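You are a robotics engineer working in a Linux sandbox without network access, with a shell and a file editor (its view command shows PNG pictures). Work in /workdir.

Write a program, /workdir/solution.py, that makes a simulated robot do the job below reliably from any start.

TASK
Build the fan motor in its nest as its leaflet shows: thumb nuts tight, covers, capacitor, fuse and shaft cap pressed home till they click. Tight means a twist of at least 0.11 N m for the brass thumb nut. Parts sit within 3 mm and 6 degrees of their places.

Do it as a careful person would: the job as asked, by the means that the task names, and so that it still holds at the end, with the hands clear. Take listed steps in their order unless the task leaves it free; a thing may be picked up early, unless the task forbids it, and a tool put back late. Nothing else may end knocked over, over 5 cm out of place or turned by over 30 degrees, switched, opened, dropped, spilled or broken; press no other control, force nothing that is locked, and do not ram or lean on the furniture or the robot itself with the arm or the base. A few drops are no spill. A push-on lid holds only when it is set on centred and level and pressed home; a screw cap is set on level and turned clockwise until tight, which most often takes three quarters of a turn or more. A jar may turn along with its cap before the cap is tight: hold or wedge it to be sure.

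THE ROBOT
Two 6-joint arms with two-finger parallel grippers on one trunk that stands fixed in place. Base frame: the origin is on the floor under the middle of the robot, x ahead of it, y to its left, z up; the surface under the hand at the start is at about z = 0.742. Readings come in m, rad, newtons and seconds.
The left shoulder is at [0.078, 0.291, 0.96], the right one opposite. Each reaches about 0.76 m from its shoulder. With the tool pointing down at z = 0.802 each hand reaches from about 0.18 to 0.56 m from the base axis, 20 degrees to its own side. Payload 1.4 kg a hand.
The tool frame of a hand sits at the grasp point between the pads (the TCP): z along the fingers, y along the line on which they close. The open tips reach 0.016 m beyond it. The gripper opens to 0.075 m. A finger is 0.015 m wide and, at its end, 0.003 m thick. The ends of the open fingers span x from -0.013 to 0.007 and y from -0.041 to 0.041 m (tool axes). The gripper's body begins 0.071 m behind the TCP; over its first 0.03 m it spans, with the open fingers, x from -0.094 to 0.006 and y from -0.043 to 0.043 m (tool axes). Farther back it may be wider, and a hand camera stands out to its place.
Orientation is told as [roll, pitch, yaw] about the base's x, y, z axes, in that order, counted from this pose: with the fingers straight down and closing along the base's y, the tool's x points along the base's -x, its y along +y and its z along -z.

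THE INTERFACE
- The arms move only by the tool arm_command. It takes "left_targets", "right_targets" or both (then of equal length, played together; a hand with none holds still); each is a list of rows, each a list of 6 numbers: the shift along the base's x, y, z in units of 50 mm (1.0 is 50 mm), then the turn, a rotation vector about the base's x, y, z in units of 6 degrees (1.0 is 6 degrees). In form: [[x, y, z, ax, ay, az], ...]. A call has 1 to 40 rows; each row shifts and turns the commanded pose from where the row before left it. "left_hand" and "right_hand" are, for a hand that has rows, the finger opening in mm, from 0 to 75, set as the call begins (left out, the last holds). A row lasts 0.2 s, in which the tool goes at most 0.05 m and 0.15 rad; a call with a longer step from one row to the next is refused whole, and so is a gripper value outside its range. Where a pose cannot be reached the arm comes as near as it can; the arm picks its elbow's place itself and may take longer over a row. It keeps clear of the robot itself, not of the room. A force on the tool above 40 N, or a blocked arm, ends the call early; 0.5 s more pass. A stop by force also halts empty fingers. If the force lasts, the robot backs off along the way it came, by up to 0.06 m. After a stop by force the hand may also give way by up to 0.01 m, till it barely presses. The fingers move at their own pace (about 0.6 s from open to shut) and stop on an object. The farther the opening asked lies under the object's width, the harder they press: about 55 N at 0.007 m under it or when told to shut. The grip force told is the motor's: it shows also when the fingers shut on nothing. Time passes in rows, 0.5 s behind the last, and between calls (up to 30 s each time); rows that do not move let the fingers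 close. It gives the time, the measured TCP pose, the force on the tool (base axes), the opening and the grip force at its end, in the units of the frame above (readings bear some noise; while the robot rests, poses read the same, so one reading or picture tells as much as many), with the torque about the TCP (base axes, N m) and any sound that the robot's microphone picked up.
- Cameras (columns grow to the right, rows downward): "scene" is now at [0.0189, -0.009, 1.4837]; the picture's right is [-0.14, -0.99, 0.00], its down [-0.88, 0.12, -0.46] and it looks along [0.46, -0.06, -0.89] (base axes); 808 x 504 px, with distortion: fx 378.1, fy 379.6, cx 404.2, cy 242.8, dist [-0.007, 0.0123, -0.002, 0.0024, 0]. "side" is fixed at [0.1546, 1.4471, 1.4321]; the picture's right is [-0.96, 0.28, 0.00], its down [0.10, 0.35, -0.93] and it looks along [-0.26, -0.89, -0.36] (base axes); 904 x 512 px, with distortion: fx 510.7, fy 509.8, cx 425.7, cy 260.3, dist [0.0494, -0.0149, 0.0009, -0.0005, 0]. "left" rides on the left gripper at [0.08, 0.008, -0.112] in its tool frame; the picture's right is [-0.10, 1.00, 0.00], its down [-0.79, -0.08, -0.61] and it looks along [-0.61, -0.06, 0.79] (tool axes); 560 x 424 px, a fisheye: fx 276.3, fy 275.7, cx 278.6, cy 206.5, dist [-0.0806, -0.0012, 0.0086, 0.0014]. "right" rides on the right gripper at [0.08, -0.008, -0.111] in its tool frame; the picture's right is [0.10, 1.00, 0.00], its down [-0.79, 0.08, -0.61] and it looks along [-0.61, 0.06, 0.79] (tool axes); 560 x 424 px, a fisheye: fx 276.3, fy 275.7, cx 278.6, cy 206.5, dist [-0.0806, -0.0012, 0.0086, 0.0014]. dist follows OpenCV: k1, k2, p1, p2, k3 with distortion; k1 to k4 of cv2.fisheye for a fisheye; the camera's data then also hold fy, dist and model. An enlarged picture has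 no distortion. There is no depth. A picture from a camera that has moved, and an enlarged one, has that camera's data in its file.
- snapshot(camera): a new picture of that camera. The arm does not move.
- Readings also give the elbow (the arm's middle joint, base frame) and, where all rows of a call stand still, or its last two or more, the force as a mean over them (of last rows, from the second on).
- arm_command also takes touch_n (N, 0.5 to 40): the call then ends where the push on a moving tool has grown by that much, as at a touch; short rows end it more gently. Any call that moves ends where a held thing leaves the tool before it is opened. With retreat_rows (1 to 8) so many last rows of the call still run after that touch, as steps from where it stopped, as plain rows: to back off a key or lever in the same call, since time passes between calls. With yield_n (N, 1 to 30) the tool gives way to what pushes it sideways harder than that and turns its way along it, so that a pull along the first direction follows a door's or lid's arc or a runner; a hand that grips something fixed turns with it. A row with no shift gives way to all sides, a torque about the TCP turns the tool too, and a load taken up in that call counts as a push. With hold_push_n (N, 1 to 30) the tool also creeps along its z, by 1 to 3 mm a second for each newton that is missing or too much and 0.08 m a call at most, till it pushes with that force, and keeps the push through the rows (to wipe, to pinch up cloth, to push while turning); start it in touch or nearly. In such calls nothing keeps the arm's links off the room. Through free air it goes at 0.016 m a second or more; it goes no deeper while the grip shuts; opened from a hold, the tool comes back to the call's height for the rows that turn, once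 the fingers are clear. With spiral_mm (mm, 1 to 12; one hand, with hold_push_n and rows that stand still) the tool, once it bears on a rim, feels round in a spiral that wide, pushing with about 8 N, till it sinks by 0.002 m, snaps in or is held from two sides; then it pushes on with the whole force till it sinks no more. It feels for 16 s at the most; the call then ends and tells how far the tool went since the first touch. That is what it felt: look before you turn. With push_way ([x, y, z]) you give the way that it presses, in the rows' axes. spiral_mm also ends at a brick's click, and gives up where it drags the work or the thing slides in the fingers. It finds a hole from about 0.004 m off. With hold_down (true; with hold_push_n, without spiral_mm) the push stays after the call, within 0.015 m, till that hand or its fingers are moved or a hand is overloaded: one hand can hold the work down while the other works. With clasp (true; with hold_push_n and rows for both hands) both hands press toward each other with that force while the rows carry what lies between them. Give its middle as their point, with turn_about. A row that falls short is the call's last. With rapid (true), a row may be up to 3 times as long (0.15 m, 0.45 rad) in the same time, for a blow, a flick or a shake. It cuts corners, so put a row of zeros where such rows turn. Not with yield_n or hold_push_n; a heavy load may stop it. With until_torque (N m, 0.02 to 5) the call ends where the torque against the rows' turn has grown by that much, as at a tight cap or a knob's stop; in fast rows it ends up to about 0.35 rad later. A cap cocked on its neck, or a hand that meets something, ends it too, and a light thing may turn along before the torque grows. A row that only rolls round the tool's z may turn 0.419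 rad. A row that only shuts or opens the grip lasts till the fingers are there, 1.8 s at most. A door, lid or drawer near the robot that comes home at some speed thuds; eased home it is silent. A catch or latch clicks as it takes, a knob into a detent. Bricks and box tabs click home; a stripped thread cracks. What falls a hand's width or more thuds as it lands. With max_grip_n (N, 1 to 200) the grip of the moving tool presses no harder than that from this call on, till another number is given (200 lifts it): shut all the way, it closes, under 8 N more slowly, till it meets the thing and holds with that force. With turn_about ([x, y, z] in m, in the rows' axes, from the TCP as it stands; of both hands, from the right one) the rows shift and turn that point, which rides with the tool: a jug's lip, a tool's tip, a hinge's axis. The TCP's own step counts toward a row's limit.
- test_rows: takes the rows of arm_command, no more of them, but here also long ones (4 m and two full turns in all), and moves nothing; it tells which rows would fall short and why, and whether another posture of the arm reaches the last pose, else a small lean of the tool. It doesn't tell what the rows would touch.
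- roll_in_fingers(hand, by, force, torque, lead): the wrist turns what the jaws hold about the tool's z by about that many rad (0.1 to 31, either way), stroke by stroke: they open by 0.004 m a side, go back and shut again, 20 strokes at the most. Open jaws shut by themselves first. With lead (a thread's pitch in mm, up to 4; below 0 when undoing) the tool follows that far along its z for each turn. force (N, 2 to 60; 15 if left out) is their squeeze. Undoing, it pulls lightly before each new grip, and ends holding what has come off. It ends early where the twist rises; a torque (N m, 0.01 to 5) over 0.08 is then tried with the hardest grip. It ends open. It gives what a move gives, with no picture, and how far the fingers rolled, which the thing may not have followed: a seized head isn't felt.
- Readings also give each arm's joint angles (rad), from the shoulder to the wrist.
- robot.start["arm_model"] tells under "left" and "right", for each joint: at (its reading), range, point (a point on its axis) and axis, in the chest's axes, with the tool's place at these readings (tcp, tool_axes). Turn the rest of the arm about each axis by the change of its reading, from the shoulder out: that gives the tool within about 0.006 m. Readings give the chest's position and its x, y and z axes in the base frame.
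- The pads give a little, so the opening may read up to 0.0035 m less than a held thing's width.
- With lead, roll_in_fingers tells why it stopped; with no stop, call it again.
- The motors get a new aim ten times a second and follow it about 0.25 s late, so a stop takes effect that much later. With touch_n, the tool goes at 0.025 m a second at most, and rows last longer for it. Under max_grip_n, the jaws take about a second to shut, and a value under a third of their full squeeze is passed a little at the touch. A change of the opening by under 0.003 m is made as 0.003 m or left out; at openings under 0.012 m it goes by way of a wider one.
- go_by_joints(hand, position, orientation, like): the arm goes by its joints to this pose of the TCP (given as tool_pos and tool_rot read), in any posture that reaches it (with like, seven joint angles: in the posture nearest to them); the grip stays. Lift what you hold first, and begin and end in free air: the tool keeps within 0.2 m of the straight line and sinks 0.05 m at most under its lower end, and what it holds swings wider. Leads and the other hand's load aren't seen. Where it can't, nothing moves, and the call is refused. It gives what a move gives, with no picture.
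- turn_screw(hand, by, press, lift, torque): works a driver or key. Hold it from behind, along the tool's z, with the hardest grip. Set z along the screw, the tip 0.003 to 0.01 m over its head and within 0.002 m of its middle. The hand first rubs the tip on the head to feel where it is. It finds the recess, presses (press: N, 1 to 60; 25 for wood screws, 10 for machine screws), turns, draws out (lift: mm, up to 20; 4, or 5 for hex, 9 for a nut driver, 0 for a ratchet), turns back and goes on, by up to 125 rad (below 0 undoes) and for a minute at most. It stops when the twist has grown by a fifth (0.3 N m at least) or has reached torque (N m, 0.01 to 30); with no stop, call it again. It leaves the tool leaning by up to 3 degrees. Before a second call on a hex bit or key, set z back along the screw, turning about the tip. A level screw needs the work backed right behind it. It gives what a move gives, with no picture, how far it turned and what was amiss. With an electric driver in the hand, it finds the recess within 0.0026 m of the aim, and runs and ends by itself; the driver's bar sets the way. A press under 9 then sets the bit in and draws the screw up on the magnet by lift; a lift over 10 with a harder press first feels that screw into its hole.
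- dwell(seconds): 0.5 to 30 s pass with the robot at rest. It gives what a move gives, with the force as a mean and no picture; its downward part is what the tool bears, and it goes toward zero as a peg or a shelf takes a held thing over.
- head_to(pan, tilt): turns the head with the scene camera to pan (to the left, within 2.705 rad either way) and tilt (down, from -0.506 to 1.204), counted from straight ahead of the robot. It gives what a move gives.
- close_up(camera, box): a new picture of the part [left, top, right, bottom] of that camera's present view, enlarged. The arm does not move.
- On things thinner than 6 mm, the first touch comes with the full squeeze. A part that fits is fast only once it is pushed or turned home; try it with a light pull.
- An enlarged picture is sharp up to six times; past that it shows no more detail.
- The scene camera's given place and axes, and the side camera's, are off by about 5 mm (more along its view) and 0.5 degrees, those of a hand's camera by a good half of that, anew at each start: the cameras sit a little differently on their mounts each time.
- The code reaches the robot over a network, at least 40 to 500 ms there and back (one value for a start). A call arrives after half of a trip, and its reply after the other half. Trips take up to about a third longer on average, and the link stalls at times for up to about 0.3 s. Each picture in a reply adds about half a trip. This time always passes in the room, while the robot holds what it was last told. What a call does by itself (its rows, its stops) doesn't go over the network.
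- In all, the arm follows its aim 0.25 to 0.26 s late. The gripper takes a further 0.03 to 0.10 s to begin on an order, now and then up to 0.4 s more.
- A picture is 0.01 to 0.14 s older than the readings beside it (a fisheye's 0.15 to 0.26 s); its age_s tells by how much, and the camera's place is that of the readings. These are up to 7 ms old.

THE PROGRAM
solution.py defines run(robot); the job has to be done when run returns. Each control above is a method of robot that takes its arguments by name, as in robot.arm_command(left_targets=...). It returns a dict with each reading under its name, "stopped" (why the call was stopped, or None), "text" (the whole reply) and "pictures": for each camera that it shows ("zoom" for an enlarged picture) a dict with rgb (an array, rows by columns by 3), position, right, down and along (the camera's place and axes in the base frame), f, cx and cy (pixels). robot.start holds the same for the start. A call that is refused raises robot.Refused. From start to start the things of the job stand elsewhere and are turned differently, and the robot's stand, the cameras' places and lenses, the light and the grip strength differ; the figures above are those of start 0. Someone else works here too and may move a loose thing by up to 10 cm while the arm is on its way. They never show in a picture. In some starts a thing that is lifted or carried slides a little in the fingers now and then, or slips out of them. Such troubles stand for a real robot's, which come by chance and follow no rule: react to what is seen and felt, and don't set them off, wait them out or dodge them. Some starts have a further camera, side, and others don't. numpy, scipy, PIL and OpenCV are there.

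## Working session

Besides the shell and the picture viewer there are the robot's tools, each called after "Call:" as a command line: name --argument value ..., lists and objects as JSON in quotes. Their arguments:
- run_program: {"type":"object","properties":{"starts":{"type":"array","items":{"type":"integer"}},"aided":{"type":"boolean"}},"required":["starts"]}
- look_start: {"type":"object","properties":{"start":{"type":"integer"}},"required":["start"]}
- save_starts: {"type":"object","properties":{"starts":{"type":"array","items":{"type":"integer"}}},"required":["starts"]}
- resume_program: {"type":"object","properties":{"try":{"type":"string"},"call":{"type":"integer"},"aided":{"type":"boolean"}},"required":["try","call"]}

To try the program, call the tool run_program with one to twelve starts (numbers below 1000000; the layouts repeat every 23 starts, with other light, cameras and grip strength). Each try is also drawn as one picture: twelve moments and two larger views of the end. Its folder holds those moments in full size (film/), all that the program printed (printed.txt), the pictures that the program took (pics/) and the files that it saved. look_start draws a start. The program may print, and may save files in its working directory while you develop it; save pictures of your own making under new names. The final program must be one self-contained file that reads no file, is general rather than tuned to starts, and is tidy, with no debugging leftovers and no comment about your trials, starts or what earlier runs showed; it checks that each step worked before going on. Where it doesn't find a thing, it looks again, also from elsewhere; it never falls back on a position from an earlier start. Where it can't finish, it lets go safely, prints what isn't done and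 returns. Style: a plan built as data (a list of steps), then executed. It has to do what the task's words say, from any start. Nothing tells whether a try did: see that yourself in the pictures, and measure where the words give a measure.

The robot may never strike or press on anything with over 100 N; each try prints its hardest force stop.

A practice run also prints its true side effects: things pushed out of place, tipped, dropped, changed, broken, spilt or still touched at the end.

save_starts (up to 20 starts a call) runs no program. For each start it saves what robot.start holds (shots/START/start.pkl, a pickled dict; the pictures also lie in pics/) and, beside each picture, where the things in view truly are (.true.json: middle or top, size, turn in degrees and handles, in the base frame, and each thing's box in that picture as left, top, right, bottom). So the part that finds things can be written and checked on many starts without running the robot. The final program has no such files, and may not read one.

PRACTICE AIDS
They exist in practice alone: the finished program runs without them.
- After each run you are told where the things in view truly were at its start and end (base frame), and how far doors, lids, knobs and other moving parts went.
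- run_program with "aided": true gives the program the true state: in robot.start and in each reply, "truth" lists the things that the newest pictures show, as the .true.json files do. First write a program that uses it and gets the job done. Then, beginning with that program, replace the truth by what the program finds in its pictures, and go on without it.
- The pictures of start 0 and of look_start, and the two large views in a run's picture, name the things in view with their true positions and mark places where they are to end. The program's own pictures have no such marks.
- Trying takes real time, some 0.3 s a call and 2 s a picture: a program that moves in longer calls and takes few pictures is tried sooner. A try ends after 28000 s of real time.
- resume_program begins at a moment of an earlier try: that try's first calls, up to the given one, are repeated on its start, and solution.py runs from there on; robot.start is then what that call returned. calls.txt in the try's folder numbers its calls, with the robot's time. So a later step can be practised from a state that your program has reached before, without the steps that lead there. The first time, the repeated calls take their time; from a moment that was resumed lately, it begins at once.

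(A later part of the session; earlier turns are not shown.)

```bash
cd /workdir && cat src/55_bench.py src/65_travel.py
```

```text
# ---------------------------------------------------------------- the bench: where things are

@dataclass(eq=False)
class Thing:
    name: str
    kind: Kind
    holder: object = None
    lost: bool = True
    built: bool = False
    clicked: bool = False
    hidden: bool = False        # whether only a hand's camera has found it
    sure: float = 0.0           # how sure it is which end is its top
    strain: object = None       # how the fingers squash it
    fitting: object = None      # how it was set in
    home: object = None         # where it was first taken from


class Bench:
    """The nest, the things round it and the hands. The nest, as first seen, fixes the frame."""

    ON_TABLE = spread((3, 3, 0.3), (0.4, 0.4, 3))
    IN_HAND = spread((1.5, 0.4, 1.5), (1, 3, 1))
    SWINGS = np.radians([0, 6, -6, 12, -12, 20, -20, 30, -30, 42, -42, 55, -55, 70, -70, 90, -90])

    def __init__(self, robot, names):
        self.robot, self.belief = robot, Belief()
        self.belief.set("stand", np.zeros(6), spread((7, 7, 1), (0.1, 0.1, 0.8)))
        self.hands = [Hand(robot, side, self.belief) for side in ("left", "right")]
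        self.nest, self.stand = Thing("nest", NEST, built=True), Thing("stand", KINDS["stand"])
        self.things = [self.nest, *(Thing(name, KINDS[name]) for name in names), self.stand]
        self.placed = [self.nest]
        self.frame = robot.start["pictures"]["scene"]["rgb"].shape[1::-1]
        self.leaflet = self.clutter = self.free = self.unseen = self.view = None
        self.doubts, self.shunned = [], []

    def pose(self, thing):
        return thing.holder.true() @ self.belief[thing] if thing.holder else self.belief[thing]

    def put(self, thing, T, cov, holder=None):
        self.belief.set(thing, T, cov)
        thing.holder, thing.lost, thing.strain = holder, False, np.eye(4)

    def present(self, but=()):
        return [thing for thing in self.things if not thing.lost and thing not in but]

    def loose(self, but=()):
        return [thing for thing in self.present([*but, self.stand]) if not thing.built]

    def nearest_loose(self, name):
        return min((thing for thing in self.present() if thing.name == name and not thing.built), default=None,
                   key=lambda thing: np.linalg.norm((self.pose(thing) - self.pose(self.nest))[:3, 3]))

    def reach(self, places):
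        """How far places are, over the table, from the nearer arm's base."""
        return np.min([np.linalg.norm((places - hand.base)[..., :2], axis=-1) for hand in self.hands], 0)

    def last_built(self, name):
        return [thing for thing in self.placed if thing.built and thing.name == name][-1]

    def perched(self, thing):
        """Whether a thing is known to sit on the work, where the head camera does not look for it."""
        return not thing.lost and carry(self.pose(thing), thing.kind.corners)[:, 2].min() > TABLE_Z + 8 * MM

    def bodies(self, things):
        return [(thing.kind.solids, self.pose(thing) @ thing.strain) for thing in things]

    # ------------------------------------------------------------ looking from the head

    def overview(self):
        """The table as the head camera sees it, stitched from four enlarged pictures."""
        boxes = [np.array([u, v, u + 1 / 3, v + 1 / 3]) * (self.frame * 2) for u in (0.17, 0.497) for v in (0.2, 0.525)]
        picture, whites = stitch([self.robot.close_up(camera="scene", box=box.tolist())["pictures"]["zoom"] for box in boxes])
        return Survey(View(picture, camera_of(picture)), whites)

    def survey(self):
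        """Finds the nest if it is not known yet, and every loose thing anew."""
        survey = self.overview()
        if self.nest.lost:
            found = survey.find([NEST], [], survey.seen)
            if not found:
                raise Trouble("the nest is not in sight")
            T = found[0].pose
            self.put(self.nest, NEST.resting(T[:3, 3], heading(T[:3, 0]), STANDING), spread(0.01, 0.001))
            self.leaflet = survey.leaflet(found[0].pose)
        for thing in self.present():
            thing.lost = not (thing.built or thing.holder or thing.hidden or self.perched(thing) or survey.allows(
                thing.kind, self.pose(thing), [*self.bodies(self.present([thing])), *self.fixed()]))
        self.search(survey, doubts=self.doubts)
        self.chart(survey)

    def fixed(self):
        return [([LEAFLET], self.leaflet), ([SHELF], np.eye(4))]

    def search(self, survey, in_front=(), doubts=()):
        """Looks for the lost things on the table round the nest; gives those that were found."""
        area, found = np.linalg.norm(survey.cells - self.pose(self.nest)[:3, 3], axis=-1) < 0.45, []
        area &= survey.blur(survey.table, 0.02) > 0.05
        for thorough in (False, True):
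            lost = [thing for thing in self.things if thing.lost]
            known = [*self.bodies(self.present()), *self.fixed(), *in_front]
            for one in survey.find([thing.kind for thing in lost], known, area, doubts, thorough):
                found.append(next(thing for thing in lost if thing.lost and thing.kind is one.kind))
                self.put(found[-1], one.pose, self.ON_TABLE)
                found[-1].sure = 0.3
        return found

    def chart(self, survey):
        """Notes the free mat, and as clutter whatever else stands on it."""
        view, table = survey.view, survey.table
        known = cv2.dilate(survey.flatten(view.silhouette(self.bodies(self.present()))), np.ones((11, 11))) > 0
        hidden = cv2.dilate(survey.flatten(view.silhouette(self.fixed())), np.ones((11, 11))) > 0
        plain = np.maximum(survey.mat, survey.likeness(survey.flat, WOOD))
        clutter = (survey.blur(plain, 2 * MM) < 0.25) & table & survey.seen & ~known & ~hidden
        clutter &= np.linalg.norm(survey.cells - self.pose(self.nest)[:3, 3], axis=-1) < 0.55
        cells = survey.cells[::3, ::3][clutter[::3, ::3]]
        heights = np.clip(survey.blur(clutter, 12 * MM)[::3, ::3][clutter[::3, ::3]] * 0.1, 0.015, 0.055)
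        self.clutter = np.vstack([cells + np.outer(heights * share, UP) for share in (0.5, 1)])
        room = cv2.distanceTransform(np.uint8(table & ~clutter & ~hidden & survey.seen), cv2.DIST_L2, 5) * survey.CELL
        self.unseen = survey.cells[::5, ::5][((known | hidden) & table | clutter)[::5, ::5]]
        even = cv2.erode(np.uint8(survey.bare | known), np.ones((15, 15))) > 0
        self.free = np.c_[survey.cells[::5, ::5][even[::5, ::5]], room[::5, ::5][even[::5, ::5]]]

    # ------------------------------------------------------------ looking from a hand

    def group(self, thing):
        """The thing; the nest comes with the square parts that are built onto it."""
        return [one for one in self.present() if one.built and one.kind.turns] if thing is self.nest else [thing]

    def in_the_way(self, hand, view, thing):
        """The bodies that could hide a part of the thing."""
        def cone(one):
            ray = carry(self.pose(one), one.kind.middle) - view.eye
            return ray, np.arcsin(min(1, one.kind.radius / np.linalg.norm(ray)))

        ray, width = cone(thing)
        near = [one for one in self.present(self.group(thing)) if angle_between(cone(one)[0], ray) < cone(one)[1] + width]
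        return self.bodies(near) + [(gripper(hand.width)[:3], hand.true())]

    def match(self, hand, view, thing):
        """Fits a thing to a hand's picture; also gives how its pose there hangs on the belief, and its spread."""
        view.camera, T = hand.camera(), self.pose(thing)
        about = carry(T, thing.kind.middle)
        rates = self.belief.rates([*hand.errors, thing], lambda: twist_of(
            view.camera @ inverse(hand.camera()) @ self.pose(thing) @ inverse(T), about))
        prior = rates @ self.belief.cov @ rates.T + spread(0.1, 0.1)
        reach = 3 * np.sqrt(np.linalg.eigvalsh(prior[:3, :3])[-1])
        search = reach if reach * view.f / np.linalg.norm(about - view.eye) > 14 else 0
        return view.fit(self.bodies(self.group(thing)), self.in_the_way(hand, view, thing), about, prior, search), rates, prior

    def study(self, hand, view, thing, need=0.5):
        """Lets the belief learn from a hand's picture of a thing; gives the share of its edges that are there, if enough are."""
        fit, rates, prior = self.match(hand, view, thing)
        if fit.support < need:
            return 0.0
        ray = np.r_[fit.about - view.eye, 0, 0, 0] * 0.08 * MM / thing.kind.bulk.half.max()
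        blur = np.eye(6) + fit.gain @ (spread(0.08, 0.1) + np.outer(ray, ray))
        gain = np.linalg.solve(blur, fit.gain)
        mean = twist_of(fit.motion, fit.about)
        mean = prior @ np.linalg.solve(np.eye(6) + gain @ prior, np.linalg.solve(blur, (np.linalg.inv(prior) + fit.gain) @ mean))
        self.belief.absorb(rates, prior, mean, gain)
        view.camera = hand.camera()
        return fit.support

    def look(self, hand, thing, doubt=None, margin=10 * MM, need=0.5):
        """Takes a picture of a thing and studies it; if it does not fit as expected, once more with `doubt` added to its pose."""
        view = self.view = hand.picture(carry(self.pose(thing), thing.kind.corners), margin)
        seen = self.study(hand, view, thing)
        if not seen and doubt is not None:
            self.belief.loosen(thing, doubt)
            seen = self.study(hand, view, thing, need)
        return seen

    def recognise(self, hand, thing):
        """Looks at a thing on the table; tells whether it rests as was believed, and puts the belief right if not."""
        kind, seen = thing.kind, self.look(hand, thing, self.ON_TABLE * 4, 22 * MM)
        view, T, as_believed = self.view, self.pose(thing), True
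        middle = carry(T, kind.bulk.middle)
        if seen < 0.75:
            taken = np.array([carry(self.pose(other), other.kind.bulk.middle) for other in self.present([thing])])
            fits = view.resting_fits(kind, view.project(middle), self.in_the_way(hand, view, thing), kind.attitudes, 22 * MM)
            support, rival = max((fit for fit in fits if np.linalg.norm(carry(fit[1], kind.bulk.middle) - taken, axis=1).min() > 12 * MM),
                                 key=lambda fit: fit[0], default=(0, T))
            if support > max(seen + 0.08, 0.6) and (not seen or kind.attitude(rival) != kind.attitude(T)):
                self.put(thing, rival, self.ON_TABLE)
                thing.sure, as_believed = 0.0, False
            elif not seen:
                self.doubts.append((kind, middle))
                thing.hidden, thing.lost = False, True
                raise Trouble(f"the {thing.name} is not where it was")
        return self.read_marks(hand, thing) and as_believed

    def read_marks(self, hand, thing):
        """Tells whether the last picture agrees on which end of a thing is its top, and turns it over in the belief if not."""
        if not thing.kind.marks:
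            return True
        T = self.pose(thing)
        shown, lead = self.view.right_way_round(thing.kind, T, self.in_the_way(hand, self.view, thing), thing.sure)
        thing.sure = min(lead, 6)
        if shown is not T:
            self.belief.set(thing, self.belief[thing] @ inverse(T) @ shown, self.IN_HAND if thing.holder else self.ON_TABLE)
        return shown is T

    def check_hold(self, hand, thing, points=()):
        """Sees how a thing sits in the fingers, also if it has swung about between them; some points are to be in the picture too."""
        kind, tool, seen = thing.kind, hand.true(), 0.0
        if hand.width > min(kind.jaws) * MM / 2:
            view = self.view = hand.picture(np.vstack([carry(self.pose(thing), kind.corners), *points]), 10 * MM)
            seen = self.study(hand, view, thing, 0.38)
            if seen < 0.65:
                axes, others, rivals = np.kron(np.eye(2), tool[:3, :3]), self.in_the_way(hand, view, thing), []
                for swing in self.SWINGS[:None if seen < 0.5 else 11]:
                    T = tool @ motion(np.r_[0, 0, 0, 0, swing, 0], PAD) @ self.belief[thing]
                    fit = view.fit([(kind.solids, T @ thing.strain)], others, carry(T, kind.middle),
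                                   axes @ spread((4, 0.7, 4), (1, 5, 1)) @ axes.T, 12 * MM)
                    rivals.append((fit.support, inverse(tool) @ fit.motion @ T))
                support, rival = max(rivals, key=lambda one: one[0])
                if support > max(seen + 0.16, 0.6):
                    self.belief.set(thing, rival, self.IN_HAND * 4)
                    seen = self.study(hand, view, thing, 0.38)
        if not seen:
            raise Trouble(f"the {thing.name} is not in the fingers")

    def orient(self, hand):
        """Finds where the hand truly is, by the nest."""
        if not self.look(hand, self.nest):
            self.belief.loosen(hand.wander, np.diag((2 * hand.WANDER) ** 2))
            if not self.look(hand, self.nest):
                raise Trouble("the hand's camera does not find the nest")

    def aim_camera(self, hand):
        """Finds how the camera sits on the hand, by the open fingers."""
        T = hand.true()
        view = hand.picture(carry(T, np.vstack([wire.corners for wire in OPEN_FINGERS])), 10 * MM)
        rates = self.belief.rates([hand.mount], lambda: twist_of(view.camera @ inverse(hand.camera()), T[:3, 3]))
        prior = rates @ self.belief.cov @ rates.T + spread(0.1, 0.05)
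        fit = view.fit([(OPEN_FINGERS, T)], [], T[:3, 3], prior, 10 * MM)
        if fit.support > 0.7:
            self.belief.absorb(rates, prior, twist_of(fit.motion, T[:3, 3]), fit.gain)
        return fit.support > 0.7

    # ------------------------------------------------------------ room

    def cloud(self, thing):
        """Points on a thing, each with the distance that a hand must keep from it."""
        points = carry(self.pose(thing), thing.kind.skin)
        return np.c_[points, np.full(len(points), 0 if thing.built else 2 * MM)]

    def obstacles(self, but=()):
        """Such points on everything that a hand must keep off."""
        room = (carry(self.leaflet, LEAFLET_FACE), 6 * MM), (SHELF_EDGE, 10 * MM), (self.clutter, 3 * MM)
        return np.vstack([*(self.cloud(thing) for thing in self.present(but) if not thing.holder),
                          *(np.c_[points, np.full(len(points), keep)] for points, keep in room)])


def clearance(solids, T, obstacles, enough=0.03):
    """How far some solids at a pose are from the table and the obstacles, up to `enough`."""
    gap = enough
    for solid in solids:
        corners = carry(T, solid.corners)
        low, high = corners.min(0) - enough - 0.015, corners.max(0) + enough + 0.015
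        near = obstacles[obstacles[:, 2] > low[2]]
        near = near[(near[:, 0] > low[0]) & (near[:, 0] < high[0]) & (near[:, 1] > low[1]) & (near[:, 1] < high[1])]
        gaps = solid.distance((near[:, :3] - T[:3, 3]) @ T[:3, :3]) - near[:, 3]
        gap = min(gap, corners[:, 2].min() - TABLE_Z, gaps.min(initial=enough))
    return gap


# ---------------------------------------------------------------- getting about

def route(bench, hand, goal, opening):
    """Joint places from here to the goal's that keep the hand and its load off everything."""
    solids = gripper(max(opening or 0, hand.width))
    solids += [Hull(carry(bench.belief[thing], thing.kind.corners) / MM) for thing in bench.things if thing.holder is hand]
    obstacles = bench.obstacles()
    ends = [hand.true(), hand.true(goal)]
    room = 0.025 if hand.calibrated else 0.05
    gaps = [clearance(solids, T, obstacles, room) for T in ends]

    def by_way_of(height, back):
        vias = [moved(T, UP * max(height - T[2, 3], 0) + back * unit((hand.base - T[:3, 3]) * [1, 1, 0])) for T in ends]
        knots = [hand.q, *np.clip(hand.joints(np.array(vias)), hand.LOW + 0.05, hand.HIGH - 0.05), goal]
        return np.vstack([np.linspace(a, b, int(np.abs(b - a).max() / 0.01) + 2)[1:] for a, b in zip(knots, knots[1:])])

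    def paced(path):
        """The path in steps that are short near its ends, and how far each lies from the ends."""
        tools = hand.true(np.r_[[hand.q], path])
        turns = np.linalg.norm(vector_of(tools[1:, :3, :3] @ tools[:-1, :3, :3].transpose(0, 2, 1)), axis=1)
        way = np.cumsum(np.maximum(np.linalg.norm(np.diff(tools[:, :3, 3], axis=0), axis=1), 0.3 * turns))
        pace = np.clip(0.008 + 0.4 * np.minimum(way, way[-1] - way), 0, 0.037)
        rows = np.cumsum(np.diff(way, prepend=0) / pace)
        picks = np.searchsorted(rows, np.linspace(0, rows[-1], int(rows[-1]) + 2)[1:]).clip(0, len(path) - 1)
        return path[picks], np.c_[way, way[-1] - way][picks]

    lowest = min(T[2, 3] for T in ends)
    paths = [paced(by_way_of(lowest + rise, back)) for rise in np.arange(0, 0.25, 0.03) for back in (0, 0.04, 0.1)]
    best = np.inf, None
    for path, away in sorted(paths, key=lambda one: len(one[0])):
        harm = 0
        for T, need in zip(hand.true(path), np.minimum((gaps + 0.25 * away).min(1) - 2 * MM, room)):
            harm += max(0, need - clearance(solids, T, obstacles, room)) ** 2
            if harm > best[0]:
                break
        if harm < best[0]:
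            best = harm, path
        if harm == 0:
            break
    return best[1]


def free_to_open(bench, hand, tool, opening):
    """Whether the fingers, at a pose, would touch nothing on their way to an opening."""
    swept = [finger for width in np.linspace(hand.width, opening, 5) for finger in gripper(width)[:2]]
    return abs(opening - hand.width) < 2 * MM or clearance(swept, tool, bench.obstacles(), 0.01) > 6 * MM


def travel(bench, hand, tool, opening=None):
    """Takes the hand through free air to a pose, with the other hand out of the way."""
    if not hand.reaches(tool, -0.03):
        raise Trouble("a place is out of reach")
    for other in bench.hands:
        if other is not hand:
            park(bench, other)
    if opening is not None and not free_to_open(bench, hand, hand.true(), opening):
        path = route(bench, hand, hand.joints(tool), None)
        hand.move(path[:next((k + 2 for k, T in enumerate(hand.true(path)) if free_to_open(bench, hand, T, opening)), None)])
    hand.settle(route(bench, hand, hand.joints(tool), opening), opening)


def park(bench, hand):
    if np.abs(hand.q - hand.rest).max() > 0.1:
        hand.move(route(bench, hand, hand.rest, None))


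def vantage(bench, hand, point, distance, swivel, pitch):
    """A free tool pose from which the hand's camera looks at a point, as near as can be to the one described."""
    radial, mount = heading(point - hand.base), hand.belief[hand.mount]
    tries = np.array(list(itertools.product(np.arange(0, 0.2, 0.03), np.arange(-1.2, 1.3, 0.2), np.arange(-0.7, 1.5, 0.1))))
    tries = tries[np.argsort(np.abs(tries - [0, swivel, pitch]) @ [8, 1, 1])]
    turns = spin(2, radial + tries[:, 1]) @ spin(1, -tries[:, 2]) @ DOWN
    tools = np.tile(np.eye(4), (len(tries), 1, 1))
    tools[:, :3, :3] = turns
    tools[:, :3, 3] = point - turns @ mount[:3, 3] - turns @ mount[:3, 2] * (distance + tries[:, :1])
    obstacles, room = bench.obstacles(), 0.025 if hand.calibrated else 0.055
    for tool in tools[hand.reaches(tools, 0.1)]:
        if clearance(gripper(0.05), tool, obstacles, room) >= room:
            return tool
    raise Trouble("the hand finds no place to look from")


def calibrate(bench, hand):
    """Learns the arm's errors from a few views of the nest."""
    hand.settle([hand.rest], 75 * MM)
    bench.aim_camera(hand)
    for view in ((0.32, 0, 0), (0.27, -0.9, 0.4), (0.27, 0.9, 0.2)):
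        travel(bench, hand, vantage(bench, hand, bench.pose(bench.nest)[:3, 3], *view), 50 * MM)
        bench.orient(hand)
        hand.calibrated = True
```

```bash
cd /workdir && cat src/70_skills.py src/72_fitting.py
```

```text
# ---------------------------------------------------------------- taking and setting down

def lookout(bench, thing, plan):
    """From where, in a thing's frame, the hand sees it before a grasp: back along the fingers, and higher if it is hidden from there."""
    hand, T = plan.hand, bench.pose(thing)
    back = np.clip(0.03 - carry(inverse(plan.grasp), thing.kind.corners)[:, 2].min(), 0.035, 0.09)
    tools = [moved(T @ plan.grasp @ pose(-UP * back), UP * rise) for rise in np.arange(0, 0.09, 0.02)]
    points, others, obstacles = carry(T, thing.kind.skin), bench.bodies(bench.present([thing])), bench.obstacles([thing])
    merits = [in_sight((tool @ bench.belief[hand.mount])[:3, 3], points, others).mean() - 0.04 * k + hand.reaches(tool, 0.02)
              + 100 * clearance(gripper(plan.opening), tool, obstacles, 0.006) for k, tool in enumerate(tools)]
    return inverse(T) @ tools[np.argmax(merits)]


def approach(bench, thing, plan):
    """Brings the open hand over a thing, by sight; tells whether the thing rests as the plan took it to."""
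    hand, over = plan.hand, lookout(bench, thing, plan)
    if hand.burden:
        raise Trouble("the hand is not free")
    travel(bench, hand, bench.pose(thing) @ over, plan.opening)
    for _ in range(3):
        if not bench.recognise(hand, thing):
            return False
        if np.linalg.norm((bench.pose(thing) @ over - hand.true())[:3, 3]) < 3 * MM:
            break
        hand.settle(hand.line(bench.pose(thing) @ over, 0.01))
    return True


def take(bench, thing, plan):
    """Grips a thing over which the hand stands, and lifts it; tells whether it sits in the fingers as was planned."""
    hand, kind, tool = plan.hand, thing.kind, bench.pose(thing) @ plan.grasp
    for rises, within in (((0.028, 0.014), (1.3, 1.3, 4)), ((0,), (1.8, 1.8, 1.5))):
        hand.glide(*(moved(tool, UP * rise) for rise in rises))
        hand.home_in(PAD, carry(tool, PAD) + UP * rises[-1], within)
    if (hand.true() - tool)[2, 3] > 5 * MM:
        hand.rise(0.035)
        raise Trouble(f"the fingers do not get down to the {thing.name}")
    hand.grip(plan.width - kind.squash * MM)
    thing.hidden, thing.home = False, bench.pose(thing)[:3, 3] if thing.home is None else thing.home
    if not (min(kind.jaws) * MM if plan.rough else plan.width) - 7 * MM < hand.width < plan.width + 2 * MM:
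        let_go(bench, hand, min(plan.opening, hand.width + 8 * MM), 0.035)
        raise Trouble(f"the fingers did not close on the {thing.name}")
    held = inverse(hand.true()) @ bench.pose(thing)
    middle = carry(held, kind.middle)
    bench.put(thing, moved(held, [0, -middle[1], 0]), bench.IN_HAND, hand)
    hand.burden = kind.weight, middle
    if kind.squash < 10:
        across = np.r_[held[1, :3], 0]
        thing.strain = np.eye(4) + np.outer(across, across) * ((hand.width + MM) / plan.width - 1)
    hand.settle(hand.line(moved(hand.true(), UP * 0.035), 0.008))
    if plan.rough:
        return True
    bench.check_hold(hand, thing)
    return bench.read_marks(hand, thing) and angle_between(bench.belief[thing][:3, 2], held[:3, 2]) < 12 * DEG


def let_go(bench, hand, opening, rise, doubt=spread(0.7, 1)):
    """Opens the fingers and draws the hand straight up."""
    for thing in bench.things:
        if thing.holder is hand:
            bench.put(thing, bench.pose(thing), doubt)
    hand.burden = None
    hand.send([hand.q + hand.bias(hand.q)] * 2)
    hand.grip(opening)
    hand.rise(rise)


def set_aside(bench, thing, plan, unseen=False):
    """Sets a held thing down on the mat."""
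    hand, goal = plan.hand, plan.tool @ inverse(plan.grasp)
    travel(bench, hand, moved(plan.tool, UP * 0.02))
    if not unseen:
        bench.belief.loosen(thing, bench.IN_HAND)
        bench.check_hold(hand, thing)
    tool = goal @ inverse(bench.belief[thing])
    if not hand.reaches(tool, 0) or clearance(gripper(hand.width), tool, bench.obstacles(), 0.01) < 0:
        tool = plan.tool
    tool = moved(grounded(thing, tool, bench.belief[thing]), -UP * MM)
    hand.rub(tool, PAD, 1, 0, hand.line(tool, 3 * MM))
    if not unseen and (hand.true() - tool)[2, 3] > 8 * MM:
        bench.shunned.append(goal[:3, 3])
        hand.rise(0.03)
        raise Trouble(f"something is in the way where the {thing.name} was to be set down")
    let_go(bench, hand, plan.width + 14 * MM, 0.035)
    middles = (carry(T, thing.kind.middle) for T in (bench.pose(thing), goal))
    bench.put(thing, moved(goal, np.subtract(*middles) * [1, 1, 0]), bench.ON_TABLE)


def put_aside(bench, thing, avoid=(), roughest=np.inf):
    """Brings a thing to a roomy place on the mat; tells whether there was a way to."""
    plan = plan_aside(bench, thing, avoid) or plan_rough(bench, thing, avoid, roughest)
    if plan and approach(bench, thing, plan):
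        set_aside(bench, thing, plan if take(bench, thing, plan) else plan_held(bench, thing), plan.rough)
        if plan.rough:
            thing.lost = True
            clear_hands(bench)
            bench.survey()
    return plan is not None


def make_room(bench, thing, goals=()):
    """Shifts what keeps the hand from a thing or its goals, or the thing itself, or at last the stand; tells whether it could."""
    def shifted(movable, places, **how):
        others, wanted = hindrances(bench, thing, functools.partial(places, bench, thing, **how), movable)
        return any(put_aside(bench, other, wanted) for other in others)

    parts, everything = bench.loose([thing]), [one for one in bench.present([thing]) if not one.built]
    if goals and not easiest(sum(ends_of(bench, thing, bench.obstacles([thing, *parts]), goals), [])):
        return False
    return (shifted(parts, starts_of) or shifted(parts, ends_of, goals=goals) or put_aside(bench, thing, roughest=6)
            or shifted(everything, starts_of) or shifted(everything, starts_of, rough=True) or put_aside(bench, thing))


def seek(bench, name):
    """The loose thing of a name that is nearest to the nest; the hands' cameras look where the head's cannot."""
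    places = [place for kind, place in bench.doubts if kind is KINDS[name]]
    cells = bench.unseen[np.linalg.norm(bench.unseen - bench.pose(bench.nest)[:3, 3], axis=1) < 0.42]
    while not (thing := bench.nearest_loose(name)):
        if not places and not len(cells):
            raise Trouble(f"no {name} is in sight")
        place = places.pop() if places else cells[cKDTree(cells).query_ball_point(cells, 0.1, return_length=True).argmax()]
        cells = cells[np.linalg.norm(cells - place, axis=1) > 0.12]
        hand = min(bench.hands, key=lambda one: np.linalg.norm(one.base - place))
        with tolerated():
            travel(bench, hand, vantage(bench, hand, place, 0.28, 0, -0.6))
            for found in bench.search(Survey(hand.picture(place[None], 0.14)), [(gripper(hand.width)[:3], hand.true())]):
                found.hidden = True
    return thing


def fetch(bench, name, goals):
    """Gets a thing of a name into a hand, so that it can be brought to one of its goals; gives it and the plan for that."""
    thing = seek(bench, name)
    for _ in range(9):
        plan = plan_carry(bench, thing, goals)
        if plan is None:
            if not make_room(bench, thing, goals):
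                raise Trouble(f"no grasp brings the {name} to its place")
            thing = seek(bench, name)
        elif approach(bench, thing, plan):
            if not take(bench, thing, plan) or plan.final:
                plan = plan_held(bench, thing, goals)
            if plan.final:
                return thing, plan
            set_aside(bench, thing, plan)
    raise Trouble(f"the {name} was taken up too often")


def clear_hands(bench):
    """Puts down what the hands hold and takes them out of the way."""
    for thing in bench.present():
        hand = thing.holder
        for unseen in (False, False, True):
            if thing.holder and hand.width > min(thing.kind.jaws) * MM / 2:
                with tolerated():
                    set_aside(bench, thing, plan_held(bench, thing), unseen)
        if thing.holder and hand.width <= min(thing.kind.jaws) * MM / 2:
            thing.holder, thing.lost, hand.burden = None, True, None
    for hand in bench.hands:
        park(bench, hand)


# ---------------------------------------------------------------- fitting a part

class Fitting:
    """A held part on its way down into its seat."""

    OFFSETS = np.array([(0, 0), (0, 0), (1.3, 0), (-1.3, 0), (0, 1), (0, -1), (2.4, 0), (-2.4, 0), (1.2, 1.2), (-1.2, -1.2),
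                        (1.2, -1.2), (-1.2, 1.2)]) * MM

    def __init__(self, bench, thing, step, plan):
        self.bench, self.thing, self.step, self.plan, self.hand = bench, thing, step, plan, plan.hand
        self.goal = plan.tool @ inverse(plan.grasp)
        self.seat = pose(carry(bench.pose(bench.nest), np.array(step.seat) * MM), turn_onto(self.goal[:3, 2], UP) @ self.goal[:3, :3])
        self.drops = self.goal[2, 3] > self.seat[2, 3] + 2 * MM
        self.leans = angle_between(self.goal[:3, 2], UP) > 2.5 * DEG
        self.shallow = step.lead < 4
        self.guide = bench.last_built(step.guide)
        self.widest = min(0.45 * thing.kind.bulk.half.min(), 7 * MM)

    @property
    def point(self):
        return self.bench.belief[self.thing][:3, 3]

    def foot(self):
        return self.bench.pose(self.thing)[:3, 3]

    def height(self):
        return self.foot()[2] - TABLE_Z

    def proud(self):
        """How far the part is over its seat."""
        return self.foot()[2] - self.seat[2, 3]

    def target(self, height, guided=False):
        """The place of the part's foot at a height over the table; if guided, on the axis of the part that it meets."""
        place = np.r_[self.goal[:2, 3], TABLE_Z + height]
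        if guided and self.guide is not self.bench.nest:
            place[:2] = carry(self.bench.pose(self.guide), UP * self.guide.kind.height)[:2]
        return place

    def tool(self, place):
        return pose(place, self.goal[:3, :3]) @ inverse(self.bench.belief[self.thing])

    def look(self, place):
        bench = self.bench
        bench.orient(self.hand)
        bench.belief.loosen(self.thing, bench.IN_HAND / 9)
        bench.check_hold(self.hand, self.thing, [place - UP * 0.015])
        bench.study(self.hand, bench.view, self.guide)

    def line_up(self, height):
        for _ in range(4):
            self.look(self.target(height, True))
            over = self.target(height + 8 * MM, True)
            if clearance(gripper(self.hand.width), self.tool(self.goal[:3, 3]), self.bench.obstacles(), 0) < -4 * MM:
                raise Trouble(f"the {self.thing.name} has moved in the fingers")
            tilt = np.linalg.norm(vector_of(self.bench.pose(self.thing) @ inverse(self.goal)))
            if np.linalg.norm((self.foot() - over) * [1, 1, 0.5]) < 3.5 * MM and tilt < 2 * DEG:
                break
            self.hand.settle(self.hand.line(self.tool(over), 0.01))

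    def inside(self, gate, guided):
        """Whether the part is seen to be in a gate. Of a shallow one, its height alone does not tell."""
        miss = self.foot() - self.target(gate - self.step.lead * MM, guided)
        if not self.shallow:
            return np.linalg.norm(miss[:2]) < 4 * MM and self.height() < gate - 2.2 * MM
        miss[2], ray = max(miss[2] - (self.goal - self.seat)[2, 3], 0), unit(self.foot() - self.hand.camera()[:3, 3])
        return np.linalg.norm(miss - ray * (miss @ ray) / 2) < 1.4 * MM

    def enter(self, gate, guided):
        """Pokes the part into a gate; if it meets the rim, rubs it about there until it sinks in or is caught in the middle."""
        hand, drift, extra, trail, on_rim = self.hand, np.zeros(3), np.zeros(3), [], False
        sight = spin(2, heading(self.foot() - hand.camera()[:3, 3]))[:, :2]
        for k, offset in enumerate(self.OFFSETS):
            place = self.target(gate, guided) + sight @ offset
            if not on_rim:
                if k or abs(self.height() - gate - 7 * MM) > 4 * MM:
                    hand.glide(self.tool(place + UP * 7 * MM))
                hand.home_in(self.point, place + UP * 7 * MM, (1, 1, 4))
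                hand.glide(self.tool(place - drift - UP * min(self.step.lead, 4) * MM))
                if not self.shallow and self.inside(gate, guided):
                    return
                drift = np.clip(drift + (self.foot() - place) * [0.5, 0.5, 0], -3 * MM, 3 * MM)
            if self.step.gently:
                hand.rub(self.tool(place - drift - UP * 4 * MM), self.point, 0, 0)
            else:
                hand.rub(self.tool(place + extra - UP * MM), self.point, 1.2 + 0.1 * k, min((1 + k) * MM, self.widest))
            self.look(place)
            aside = np.linalg.norm((self.foot() - self.target(gate, guided))[:2])
            trail.append(self.foot())
            caught = k > 2 and aside < 1.5 * MM and np.ptp(trail[-3:], axis=0).max() < 0.5 * MM and self.height() < gate + MM
            if caught or self.inside(gate, guided):
                return
            on_rim = not self.step.gently and (aside < 4 * MM or self.height() > gate + MM)
            if on_rim:
                extra = np.clip(extra + (place - self.foot()) * [0.5, 0.5, 0], -4 * MM, 4 * MM)
            else:
                hand.rise(gate + 7 * MM - self.height())
        self.thing.sure = -1.0 if self.thing.sure < 3 else 2.0
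        raise Trouble(f"the {self.thing.name} does not go in")

    def lower(self, height, force):
        """Lets the part down to a height, where it bears on what it meets."""
        tool = self.tool(self.target(height))
        self.hand.rub(tool, self.point, force, force * 2 * MM, self.hand.line(tool, 3 * MM))

    def run(self):
        gates, end = np.array(self.step.gates) * MM, self.goal[2, 3] - TABLE_Z
        top = max(self.step.top * MM, end)
        travel(self.bench, self.hand, self.tool(self.target(top + 12 * MM, True)))
        try:
            self.line_up(top)
            for k, gate in enumerate(gates[gates > end + 2 * MM]):
                self.enter(gate, k == 0)
            if not self.shallow:
                self.lower(end, 0 if self.drops else 2)
        except Trouble:
            self.hand.rise(max(0, top + 12 * MM - self.height()))
            raise

    def accept(self):
        """Takes the part to be as low as its seat, which the camera cannot tell so well."""
        self.bench.belief.values[self.thing] = moved(self.bench.pose(self.thing), -UP * self.proud())

    def sits(self, proud, lean):
        """Whether the part is at most so many mm over its seat, and leans by at most so many degrees."""
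        return self.proud() < proud * MM and angle_between(self.bench.pose(self.thing)[:3, 2], UP) < lean * DEG

    def inspect(self):
        """Looks how the part sits once it is let go, from elsewhere too if it does not show well."""
        bench, hand, thing = self.bench, self.hand, self.thing
        hand.settle([hand.q])
        for swivel in (None, -0.6, 0.6):
            bench.put(thing, self.seat, spread((0.8, 0.8, 2), (2, 2, 1)))
            if swivel:
                travel(bench, hand, vantage(bench, hand, self.foot(), 0.17, swivel, 0.3))
            bench.orient(hand)
            if bench.look(hand, thing, spread(3, 6), need=0.45) or thing.clicked:
                return
        thing.lost, thing.built = True, False
        raise Trouble(f"the {thing.name} is not in its seat")

    def thumb(self, most):
        """Presses on the part, which was let go, with the fingertips."""
        bench, hand, turn = self.bench, self.hand, self.plan.tool[:3, :3]
        opening, height = np.array(self.thing.kind.thumb) * MM
        tip = FINGERTIPS[np.argmin(FINGERTIPS @ turn[2])]
        touch = pose(carry(bench.pose(self.thing), UP * height) - turn @ tip, turn)
        if np.linalg.norm((touch - hand.true())[:3, 3]) > 0.05:
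            travel(bench, hand, moved(touch, UP * 0.06), self.plan.opening)
        hand.settle(hand.line(moved(touch, UP * 8 * MM), 0.008))
        hand.grip(opening)
        bench.orient(hand)
        hand.sounds = ""
        hand.rub(touch, tip, 1.5, 0, hand.line(touch, 3 * MM))
        self.press(moved(touch, -UP * self.proud()), tip, most)
        hand.grip(self.plan.opening)
        hand.glide(moved(touch, UP * 0.02))

    def press(self, tool, point, most):
        """Pushes a point of the tool down ever harder, until there is a click; then eases off."""
        hand, force, aim = self.hand, 0, tool
        while force < most and not hand.clicked():
            aim = moved(tool, UP * max(0, (carry(hand.true(), point) - carry(tool, point))[2]))
            force = 0 if hand.push(aim, point, np.linspace(force, force + 4, 4)[1:]) else force + 4
            if not force:
                break
        hand.push(aim, point, np.linspace(force, 0, 4))
        self.thing.clicked |= hand.clicked()
```

```bash
cd /workdir && cat src/75_screw.py src/90_plan.py
```

```text
# ---------------------------------------------------------------- screwing a nut down

TIGHT = 0.125       # N m
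THREAD_PITCH = 0.8 * MM
NUT_OPENING = 26 * MM
STROKE_STEP = 7.5 * DEG
BRIEF_SHAKE = np.array([1.5, 1.5, -1.3, -1.3, 1, 1, -0.6, -0.6, 0])


def widest_stroke(bench, nut, seat):
    """The hand that can turn a nut farthest in one go, its pose at the stroke's start, and the stroke's angle."""
    grasps, yaws = grasps_of(nut.kind), np.arange(np.pi, -np.pi, -STROKE_STEP / 2)
    obstacles = bench.obstacles([nut])
    obstacles = obstacles[(obstacles[:, 2] > seat[2] + 2 * MM) & (np.linalg.norm((obstacles[:, :3] - seat)[:, :2], axis=1) > 4 * MM)]
    best = -np.inf, None, None, 0
    for hand, lean in itertools.product(bench.hands, range(17)):
        tools = np.array([pose(seat, spin(2, heading(seat - hand.base) + yaw)) @ grasps.tools[33 + lean] for yaw in yaws])
        reached = hand.reaches(np.array([tools, pose(UP * 0.03) @ tools]), 0.08).all(0)
        gaps = np.array([ok and clearance(gripper(NUT_OPENING), tool, obstacles, 0.005) for ok, tool in zip(reached, tools)])
        for least, risk in ((4 * MM, 0), (1.5 * MM, 0.4)):
            for run in np.split(np.arange(len(gaps)), np.nonzero(np.diff(gaps > least))[0] + 1):
                run = run[max(0, len(run) - 49) // 2:][:49]
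                merit = np.log(len(run)) - 0.02 * lean - 0.25 * (hand is not nut.fitting.hand) - risk
                if gaps[run[0]] > least and len(run) > 4 and merit > best[0]:
                    best = merit, hand, tools[run[0]], (len(run) - 1) * STROKE_STEP / 2
    if best[1] is None:
        raise Trouble("no hand can turn the nut")
    return best[1:]


def turn_nut(hand, start, seat, sweep, angle):
    """Strokes a nut clockwise by an angle, or till the fingers slip on it; gives the twist that it then bears."""
    def arc(end, step):
        return hand.joints(np.array([motion(np.r_[0, 0, 0, -UP * turn], seat) @ start for turn in np.linspace(0, end, round(end / step) + 1)]))

    def stroke(opening, legs):
        """Turns leg by leg, opens and goes back; gives the twist after each leg, or nothing if the hold was bad."""
        twists = []
        for _ in range(3):
            if np.linalg.norm((hand.true() - start)[:3, 3]) > 4 * MM:
                hand.settle(whole[:1])
        for leg in legs:
            if hand.move(leg, opening) or abs(hand.width - max(opening, 17 * MM)) > 2 * MM:
                break
            twists.append(hand.wrench[5])
        back = whole[np.abs(whole - hand.q).sum(1).argmin()::-1]
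        hand.settle([*[hand.aim - hand.bias(hand.aim)] * len(legs[:3]), *back], NUT_OPENING, BRIEF_SHAKE)
        return twists

    def measure():
        """The twist in a short stroke, less that which the arm feels with open fingers."""
        idle, loaded = stroke(NUT_OPENING, steps[::2])[1:], stroke(0, steps)[3:]
        return np.mean(loaded) - np.mean(idle) if idle and loaded else 0

    whole, steps = arc(sweep, STROKE_STEP), arc(min(sweep, 32 * DEG), 4 * DEG)[:, None]
    for _ in range(int(angle / sweep) + 1):
        twists = stroke(0, [whole])
        if not twists:
            break
        if twists[0] > 0.1 and (twist := measure()) > TIGHT:
            return twist
    return measure()


def screw_down(bench, nut, seat):
    """Turns a nut until it is tight, and sees between whiles how far it has gone down."""
    hand, start, sweep = widest_stroke(bench, nut, seat)
    over, twist = moved(start, UP * 0.024), 0
    travel(bench, hand, over, NUT_OPENING)
    for _ in range(8):
        bench.orient(hand)
        bench.belief.loosen(nut, spread((0.1, 0.1, 3), 0.3))
        if not bench.look(hand, nut, doubt=spread((0.5, 0.5, 3), 2)):
            raise Trouble("the nut is not on its post")
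        height = bench.pose(nut)[2, 3] - seat[2]
        if twist > TIGHT and height < 1.5 * MM:
            return
        hand.settle(hand.line(start, 6 * MM))
        twist = turn_nut(hand, start, seat, sweep, 2 * np.pi * (max(height, 0) / THREAD_PITCH + 2))
        lifted = moved(hand.true(), UP * (over - hand.true())[2, 3])
        hand.settle([*hand.line(lifted, 6 * MM), *hand.line(over, 0.01, lifted)])
    raise Trouble("the nut does not come tight")


# ---------------------------------------------------------------- the plan

@dataclass
class Look:
    """Map the table from the head, with the hands out of sight."""

    def __str__(self):
        return "find the nest and the parts"

    def do(self, bench):
        for hand in bench.hands:
            hand.move([hand.rest])
        bench.survey()


@dataclass
class Calibrate:
    """Learn an arm's errors from a few views of the nest."""
    side: str

    def __str__(self):
        return f"find the {self.side} hand's true place"

    def do(self, bench):
        calibrate(bench, next(hand for hand in bench.hands if hand.side == self.side))


@dataclass
class Place:
    """Fetch a part and set it into its seat."""
    part: str
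    seat: tuple             # where its foot ends, in the nest's frame (mm)
    gates: tuple            # heights of its foot at which it has to find a way in (mm)
    guide: str = "nest"     # what it meets at the first gate
    over: float = 0.0       # the height of what it must be lifted over, if that is above the first gate (mm)
    drops: tuple = (0,)     # how far over its seat it may be let go, where the fingers cannot follow (mm)
    tilts: tuple = (0,)     # how far it may lean about the nest's y when let go, to keep the fingers off the posts (deg)
    lead: float = 4.0       # how far it slips into a gate without being pushed (mm)
    tight: bool = False     # whether it has to be pushed in
    cocks: float = 5.0      # how far it may lean once let go, and be left in (deg)
    gently: bool = False    # whether its guide is loose, and must not be rubbed on

    def __str__(self):
        return f"set the {self.part} in"

    @property
    def top(self):
        return max(self.over, self.gates[0])

    def goals(self, bench):
        seat, half = bench.pose(bench.nest) @ pose(np.array(self.seat) * MM), KINDS[self.part].bulk.half[0]
        return [(seat @ pose(UP * (drop * MM + half * abs(tilt) * DEG), spin(1, tilt * DEG)),
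                 (self.top - self.seat[2] - drop + 14) * MM, drop / 3 + abs(tilt) / 2) for drop in self.drops for tilt in self.tilts]

    def do(self, bench):
        thing, plan = fetch(bench, self.part, self.goals(bench))
        plan.hand.sounds = ""
        fitting = thing.fitting = Fitting(bench, thing, self, plan)
        fitting.run()
        if self.tight and not (fitting.drops or fitting.leans):
            fitting.press(fitting.tool(fitting.seat[:3, 3]), fitting.point, 24)
        let_go(bench, plan.hand, plan.opening, 0.025)
        fitting.inspect()
        if not thing.clicked and not fitting.sits(12 if self.tight else 2.5, self.cocks):
            raise Trouble(f"the {self.part} does not sit right")
        if not self.tight:
            fitting.accept()
        thing.built = True
        bench.placed.append(thing)


@dataclass
class Gather:
    """Bring the parts nearer that the motor would shut off once it is built up."""

    def __str__(self):
        return "gather the parts behind the nest"

    @staticmethod
    def shut_off(bench, thing):
        places = [step for step in PLAN if isinstance(step, Place)]
        turn = max(k for k, step in enumerate(places) if step.part == thing.name)
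        motor = np.vstack([carry(bench.pose(bench.nest), KINDS[step.part].skin + np.array(step.seat) * MM) for step in places[:turn + 1]])
        obstacles = np.r_[bench.obstacles(bench.loose()), np.c_[motor, np.full(len(motor), 6 * MM)]]
        return not easiest(sum(starts_of(bench, thing, obstacles), []))

    def do(self, bench):
        for _ in range(8):
            if not any(self.shut_off(bench, thing) and make_room(bench, thing) for thing in bench.loose()):
                break


@dataclass
class PutBack:
    """Return the wooden stand, unturned, if it had to make way."""

    def __str__(self):
        return "put the stand back"

    def do(self, bench):
        home = bench.stand.home
        if home is not None and np.linalg.norm((T := bench.pose(seek(bench, "stand")))[:3, 3] - home) > 15 * MM:
            set_aside(bench, *fetch(bench, "stand", [(pose(home, T[:3, :3]), 0.035, 0)]))


@dataclass
class Press:
    """Press a part home, if it is not yet: till it clicks or, if it has no catch, till it is seen to be down."""
    part: str
    clicks: bool = True
    force: float = 28.0     # N, for the first of three ever harder tries

    def __str__(self):
        return f"press the {self.part} home"

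    def do(self, bench):
        if not bench.placed[-1].built:
            bench.placed[-1].fitting.step.do(bench)
        thing = bench.placed[-1]
        for more in (0, 4, 8):
            if thing.clicked or not self.clicks and thing.fitting.sits(1.5, 4):
                break
            thing.fitting.thumb(self.force + more)
            thing.fitting.inspect()
        if not thing.clicked and not thing.fitting.sits(2.5, 5):
            thing.built = False
            raise Trouble(f"the {self.part} does not go home")
        if self.clicks and not thing.clicked:
            print(f"The {self.part} is seen to be down, but no click was heard.")
        thing.fitting.accept()


@dataclass
class Screw:
    """Screw the nut that was set on last down tight."""
    seat: tuple

    def __str__(self):
        return "screw the thumb nut tight"

    def do(self, bench):
        screw_down(bench, bench.last_built("nut"), carry(bench.pose(bench.nest), np.array(self.seat) * MM))


TRIES = 7
SHAFT_TOP = 149.3
PLAN = [
    Look(), Calibrate("left"), Calibrate("right"),
    Place("fuse", (-66, 0, 13), (17,), tilts=(0, -4, -8), lead=2.6, tight=True, cocks=10), Press("fuse"),
    Place("capacitor", (66, 0, 13), (17,), tilts=(0, 4, 8), lead=2.4, tight=True, cocks=10), Press("capacitor"),
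    Place("bush", (0, 0, 13), (23.1,), lead=1.2, tight=True), Press("bush", clicks=False),
    Place("felt ring", (0, 0, 13), (33,), drops=(10, 14), tight=True, cocks=22),
    Press("felt ring", clicks=False, force=4),
    Place("black cover", (0, 0, 13), (29,), "felt ring", drops=(0, 3, 6, 10), tight=True), Press("black cover"),
    Place("spacer", (0, 0, 35.5), (38,), "black cover", lead=2.5),
    Gather(),
    Place("stator", (0, 0, 38), (88,)),
    Place("rotor", (0, 0, 14.3), (47.5,), "spacer", over=80, gently=True),
    Place("spacer", (0, 0, 70), (SHAFT_TOP,), "rotor", drops=(0, 4, 8)),
    Place("shield", (0, 0, 68), (133.5, 100), "rotor"),
    *(step for x, y in POSTS for step in (Place("nut", (x, y, 92.3), (100,)), Screw((x, y, 86.8)))),
    Place("bush", (0, 0, 86.8), (SHAFT_TOP,), "rotor", tight=True), Press("bush", clicks=False),
    Place("felt ring", (0, 0, 86.8), (106.8,), "rotor", over=SHAFT_TOP, drops=(10, 14), tight=True, cocks=22),
    Press("felt ring", clicks=False, force=4),
    Place("blue cover", (0, 0, 86.8), (128.8, 102.8), "rotor", over=SHAFT_TOP, drops=(0, 3, 6, 10), tight=True),
    Press("blue cover"),
    Place("shaft cap", (0, 0, 129.5), (SHAFT_TOP,), "rotor", tight=True), Press("shaft cap"),
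    PutBack(),
]


def perform(bench, step):
    """Does a step, with a fresh look at the table after each mishap; tells whether it worked."""
    for _ in range(TRIES):
        with tolerated():
            step.do(bench)
            return True
        with tolerated():
            clear_hands(bench)
            bench.survey()
    return False


def run(robot):
    bench = Bench(robot, [step.part for step in PLAN if isinstance(step, Place)])
    for k, step in enumerate(PLAN):
        if not perform(bench, step):
            print("Not done:", "; ".join(map(str, PLAN[k:])))
            break
    with tolerated():
        clear_hands(bench)
```

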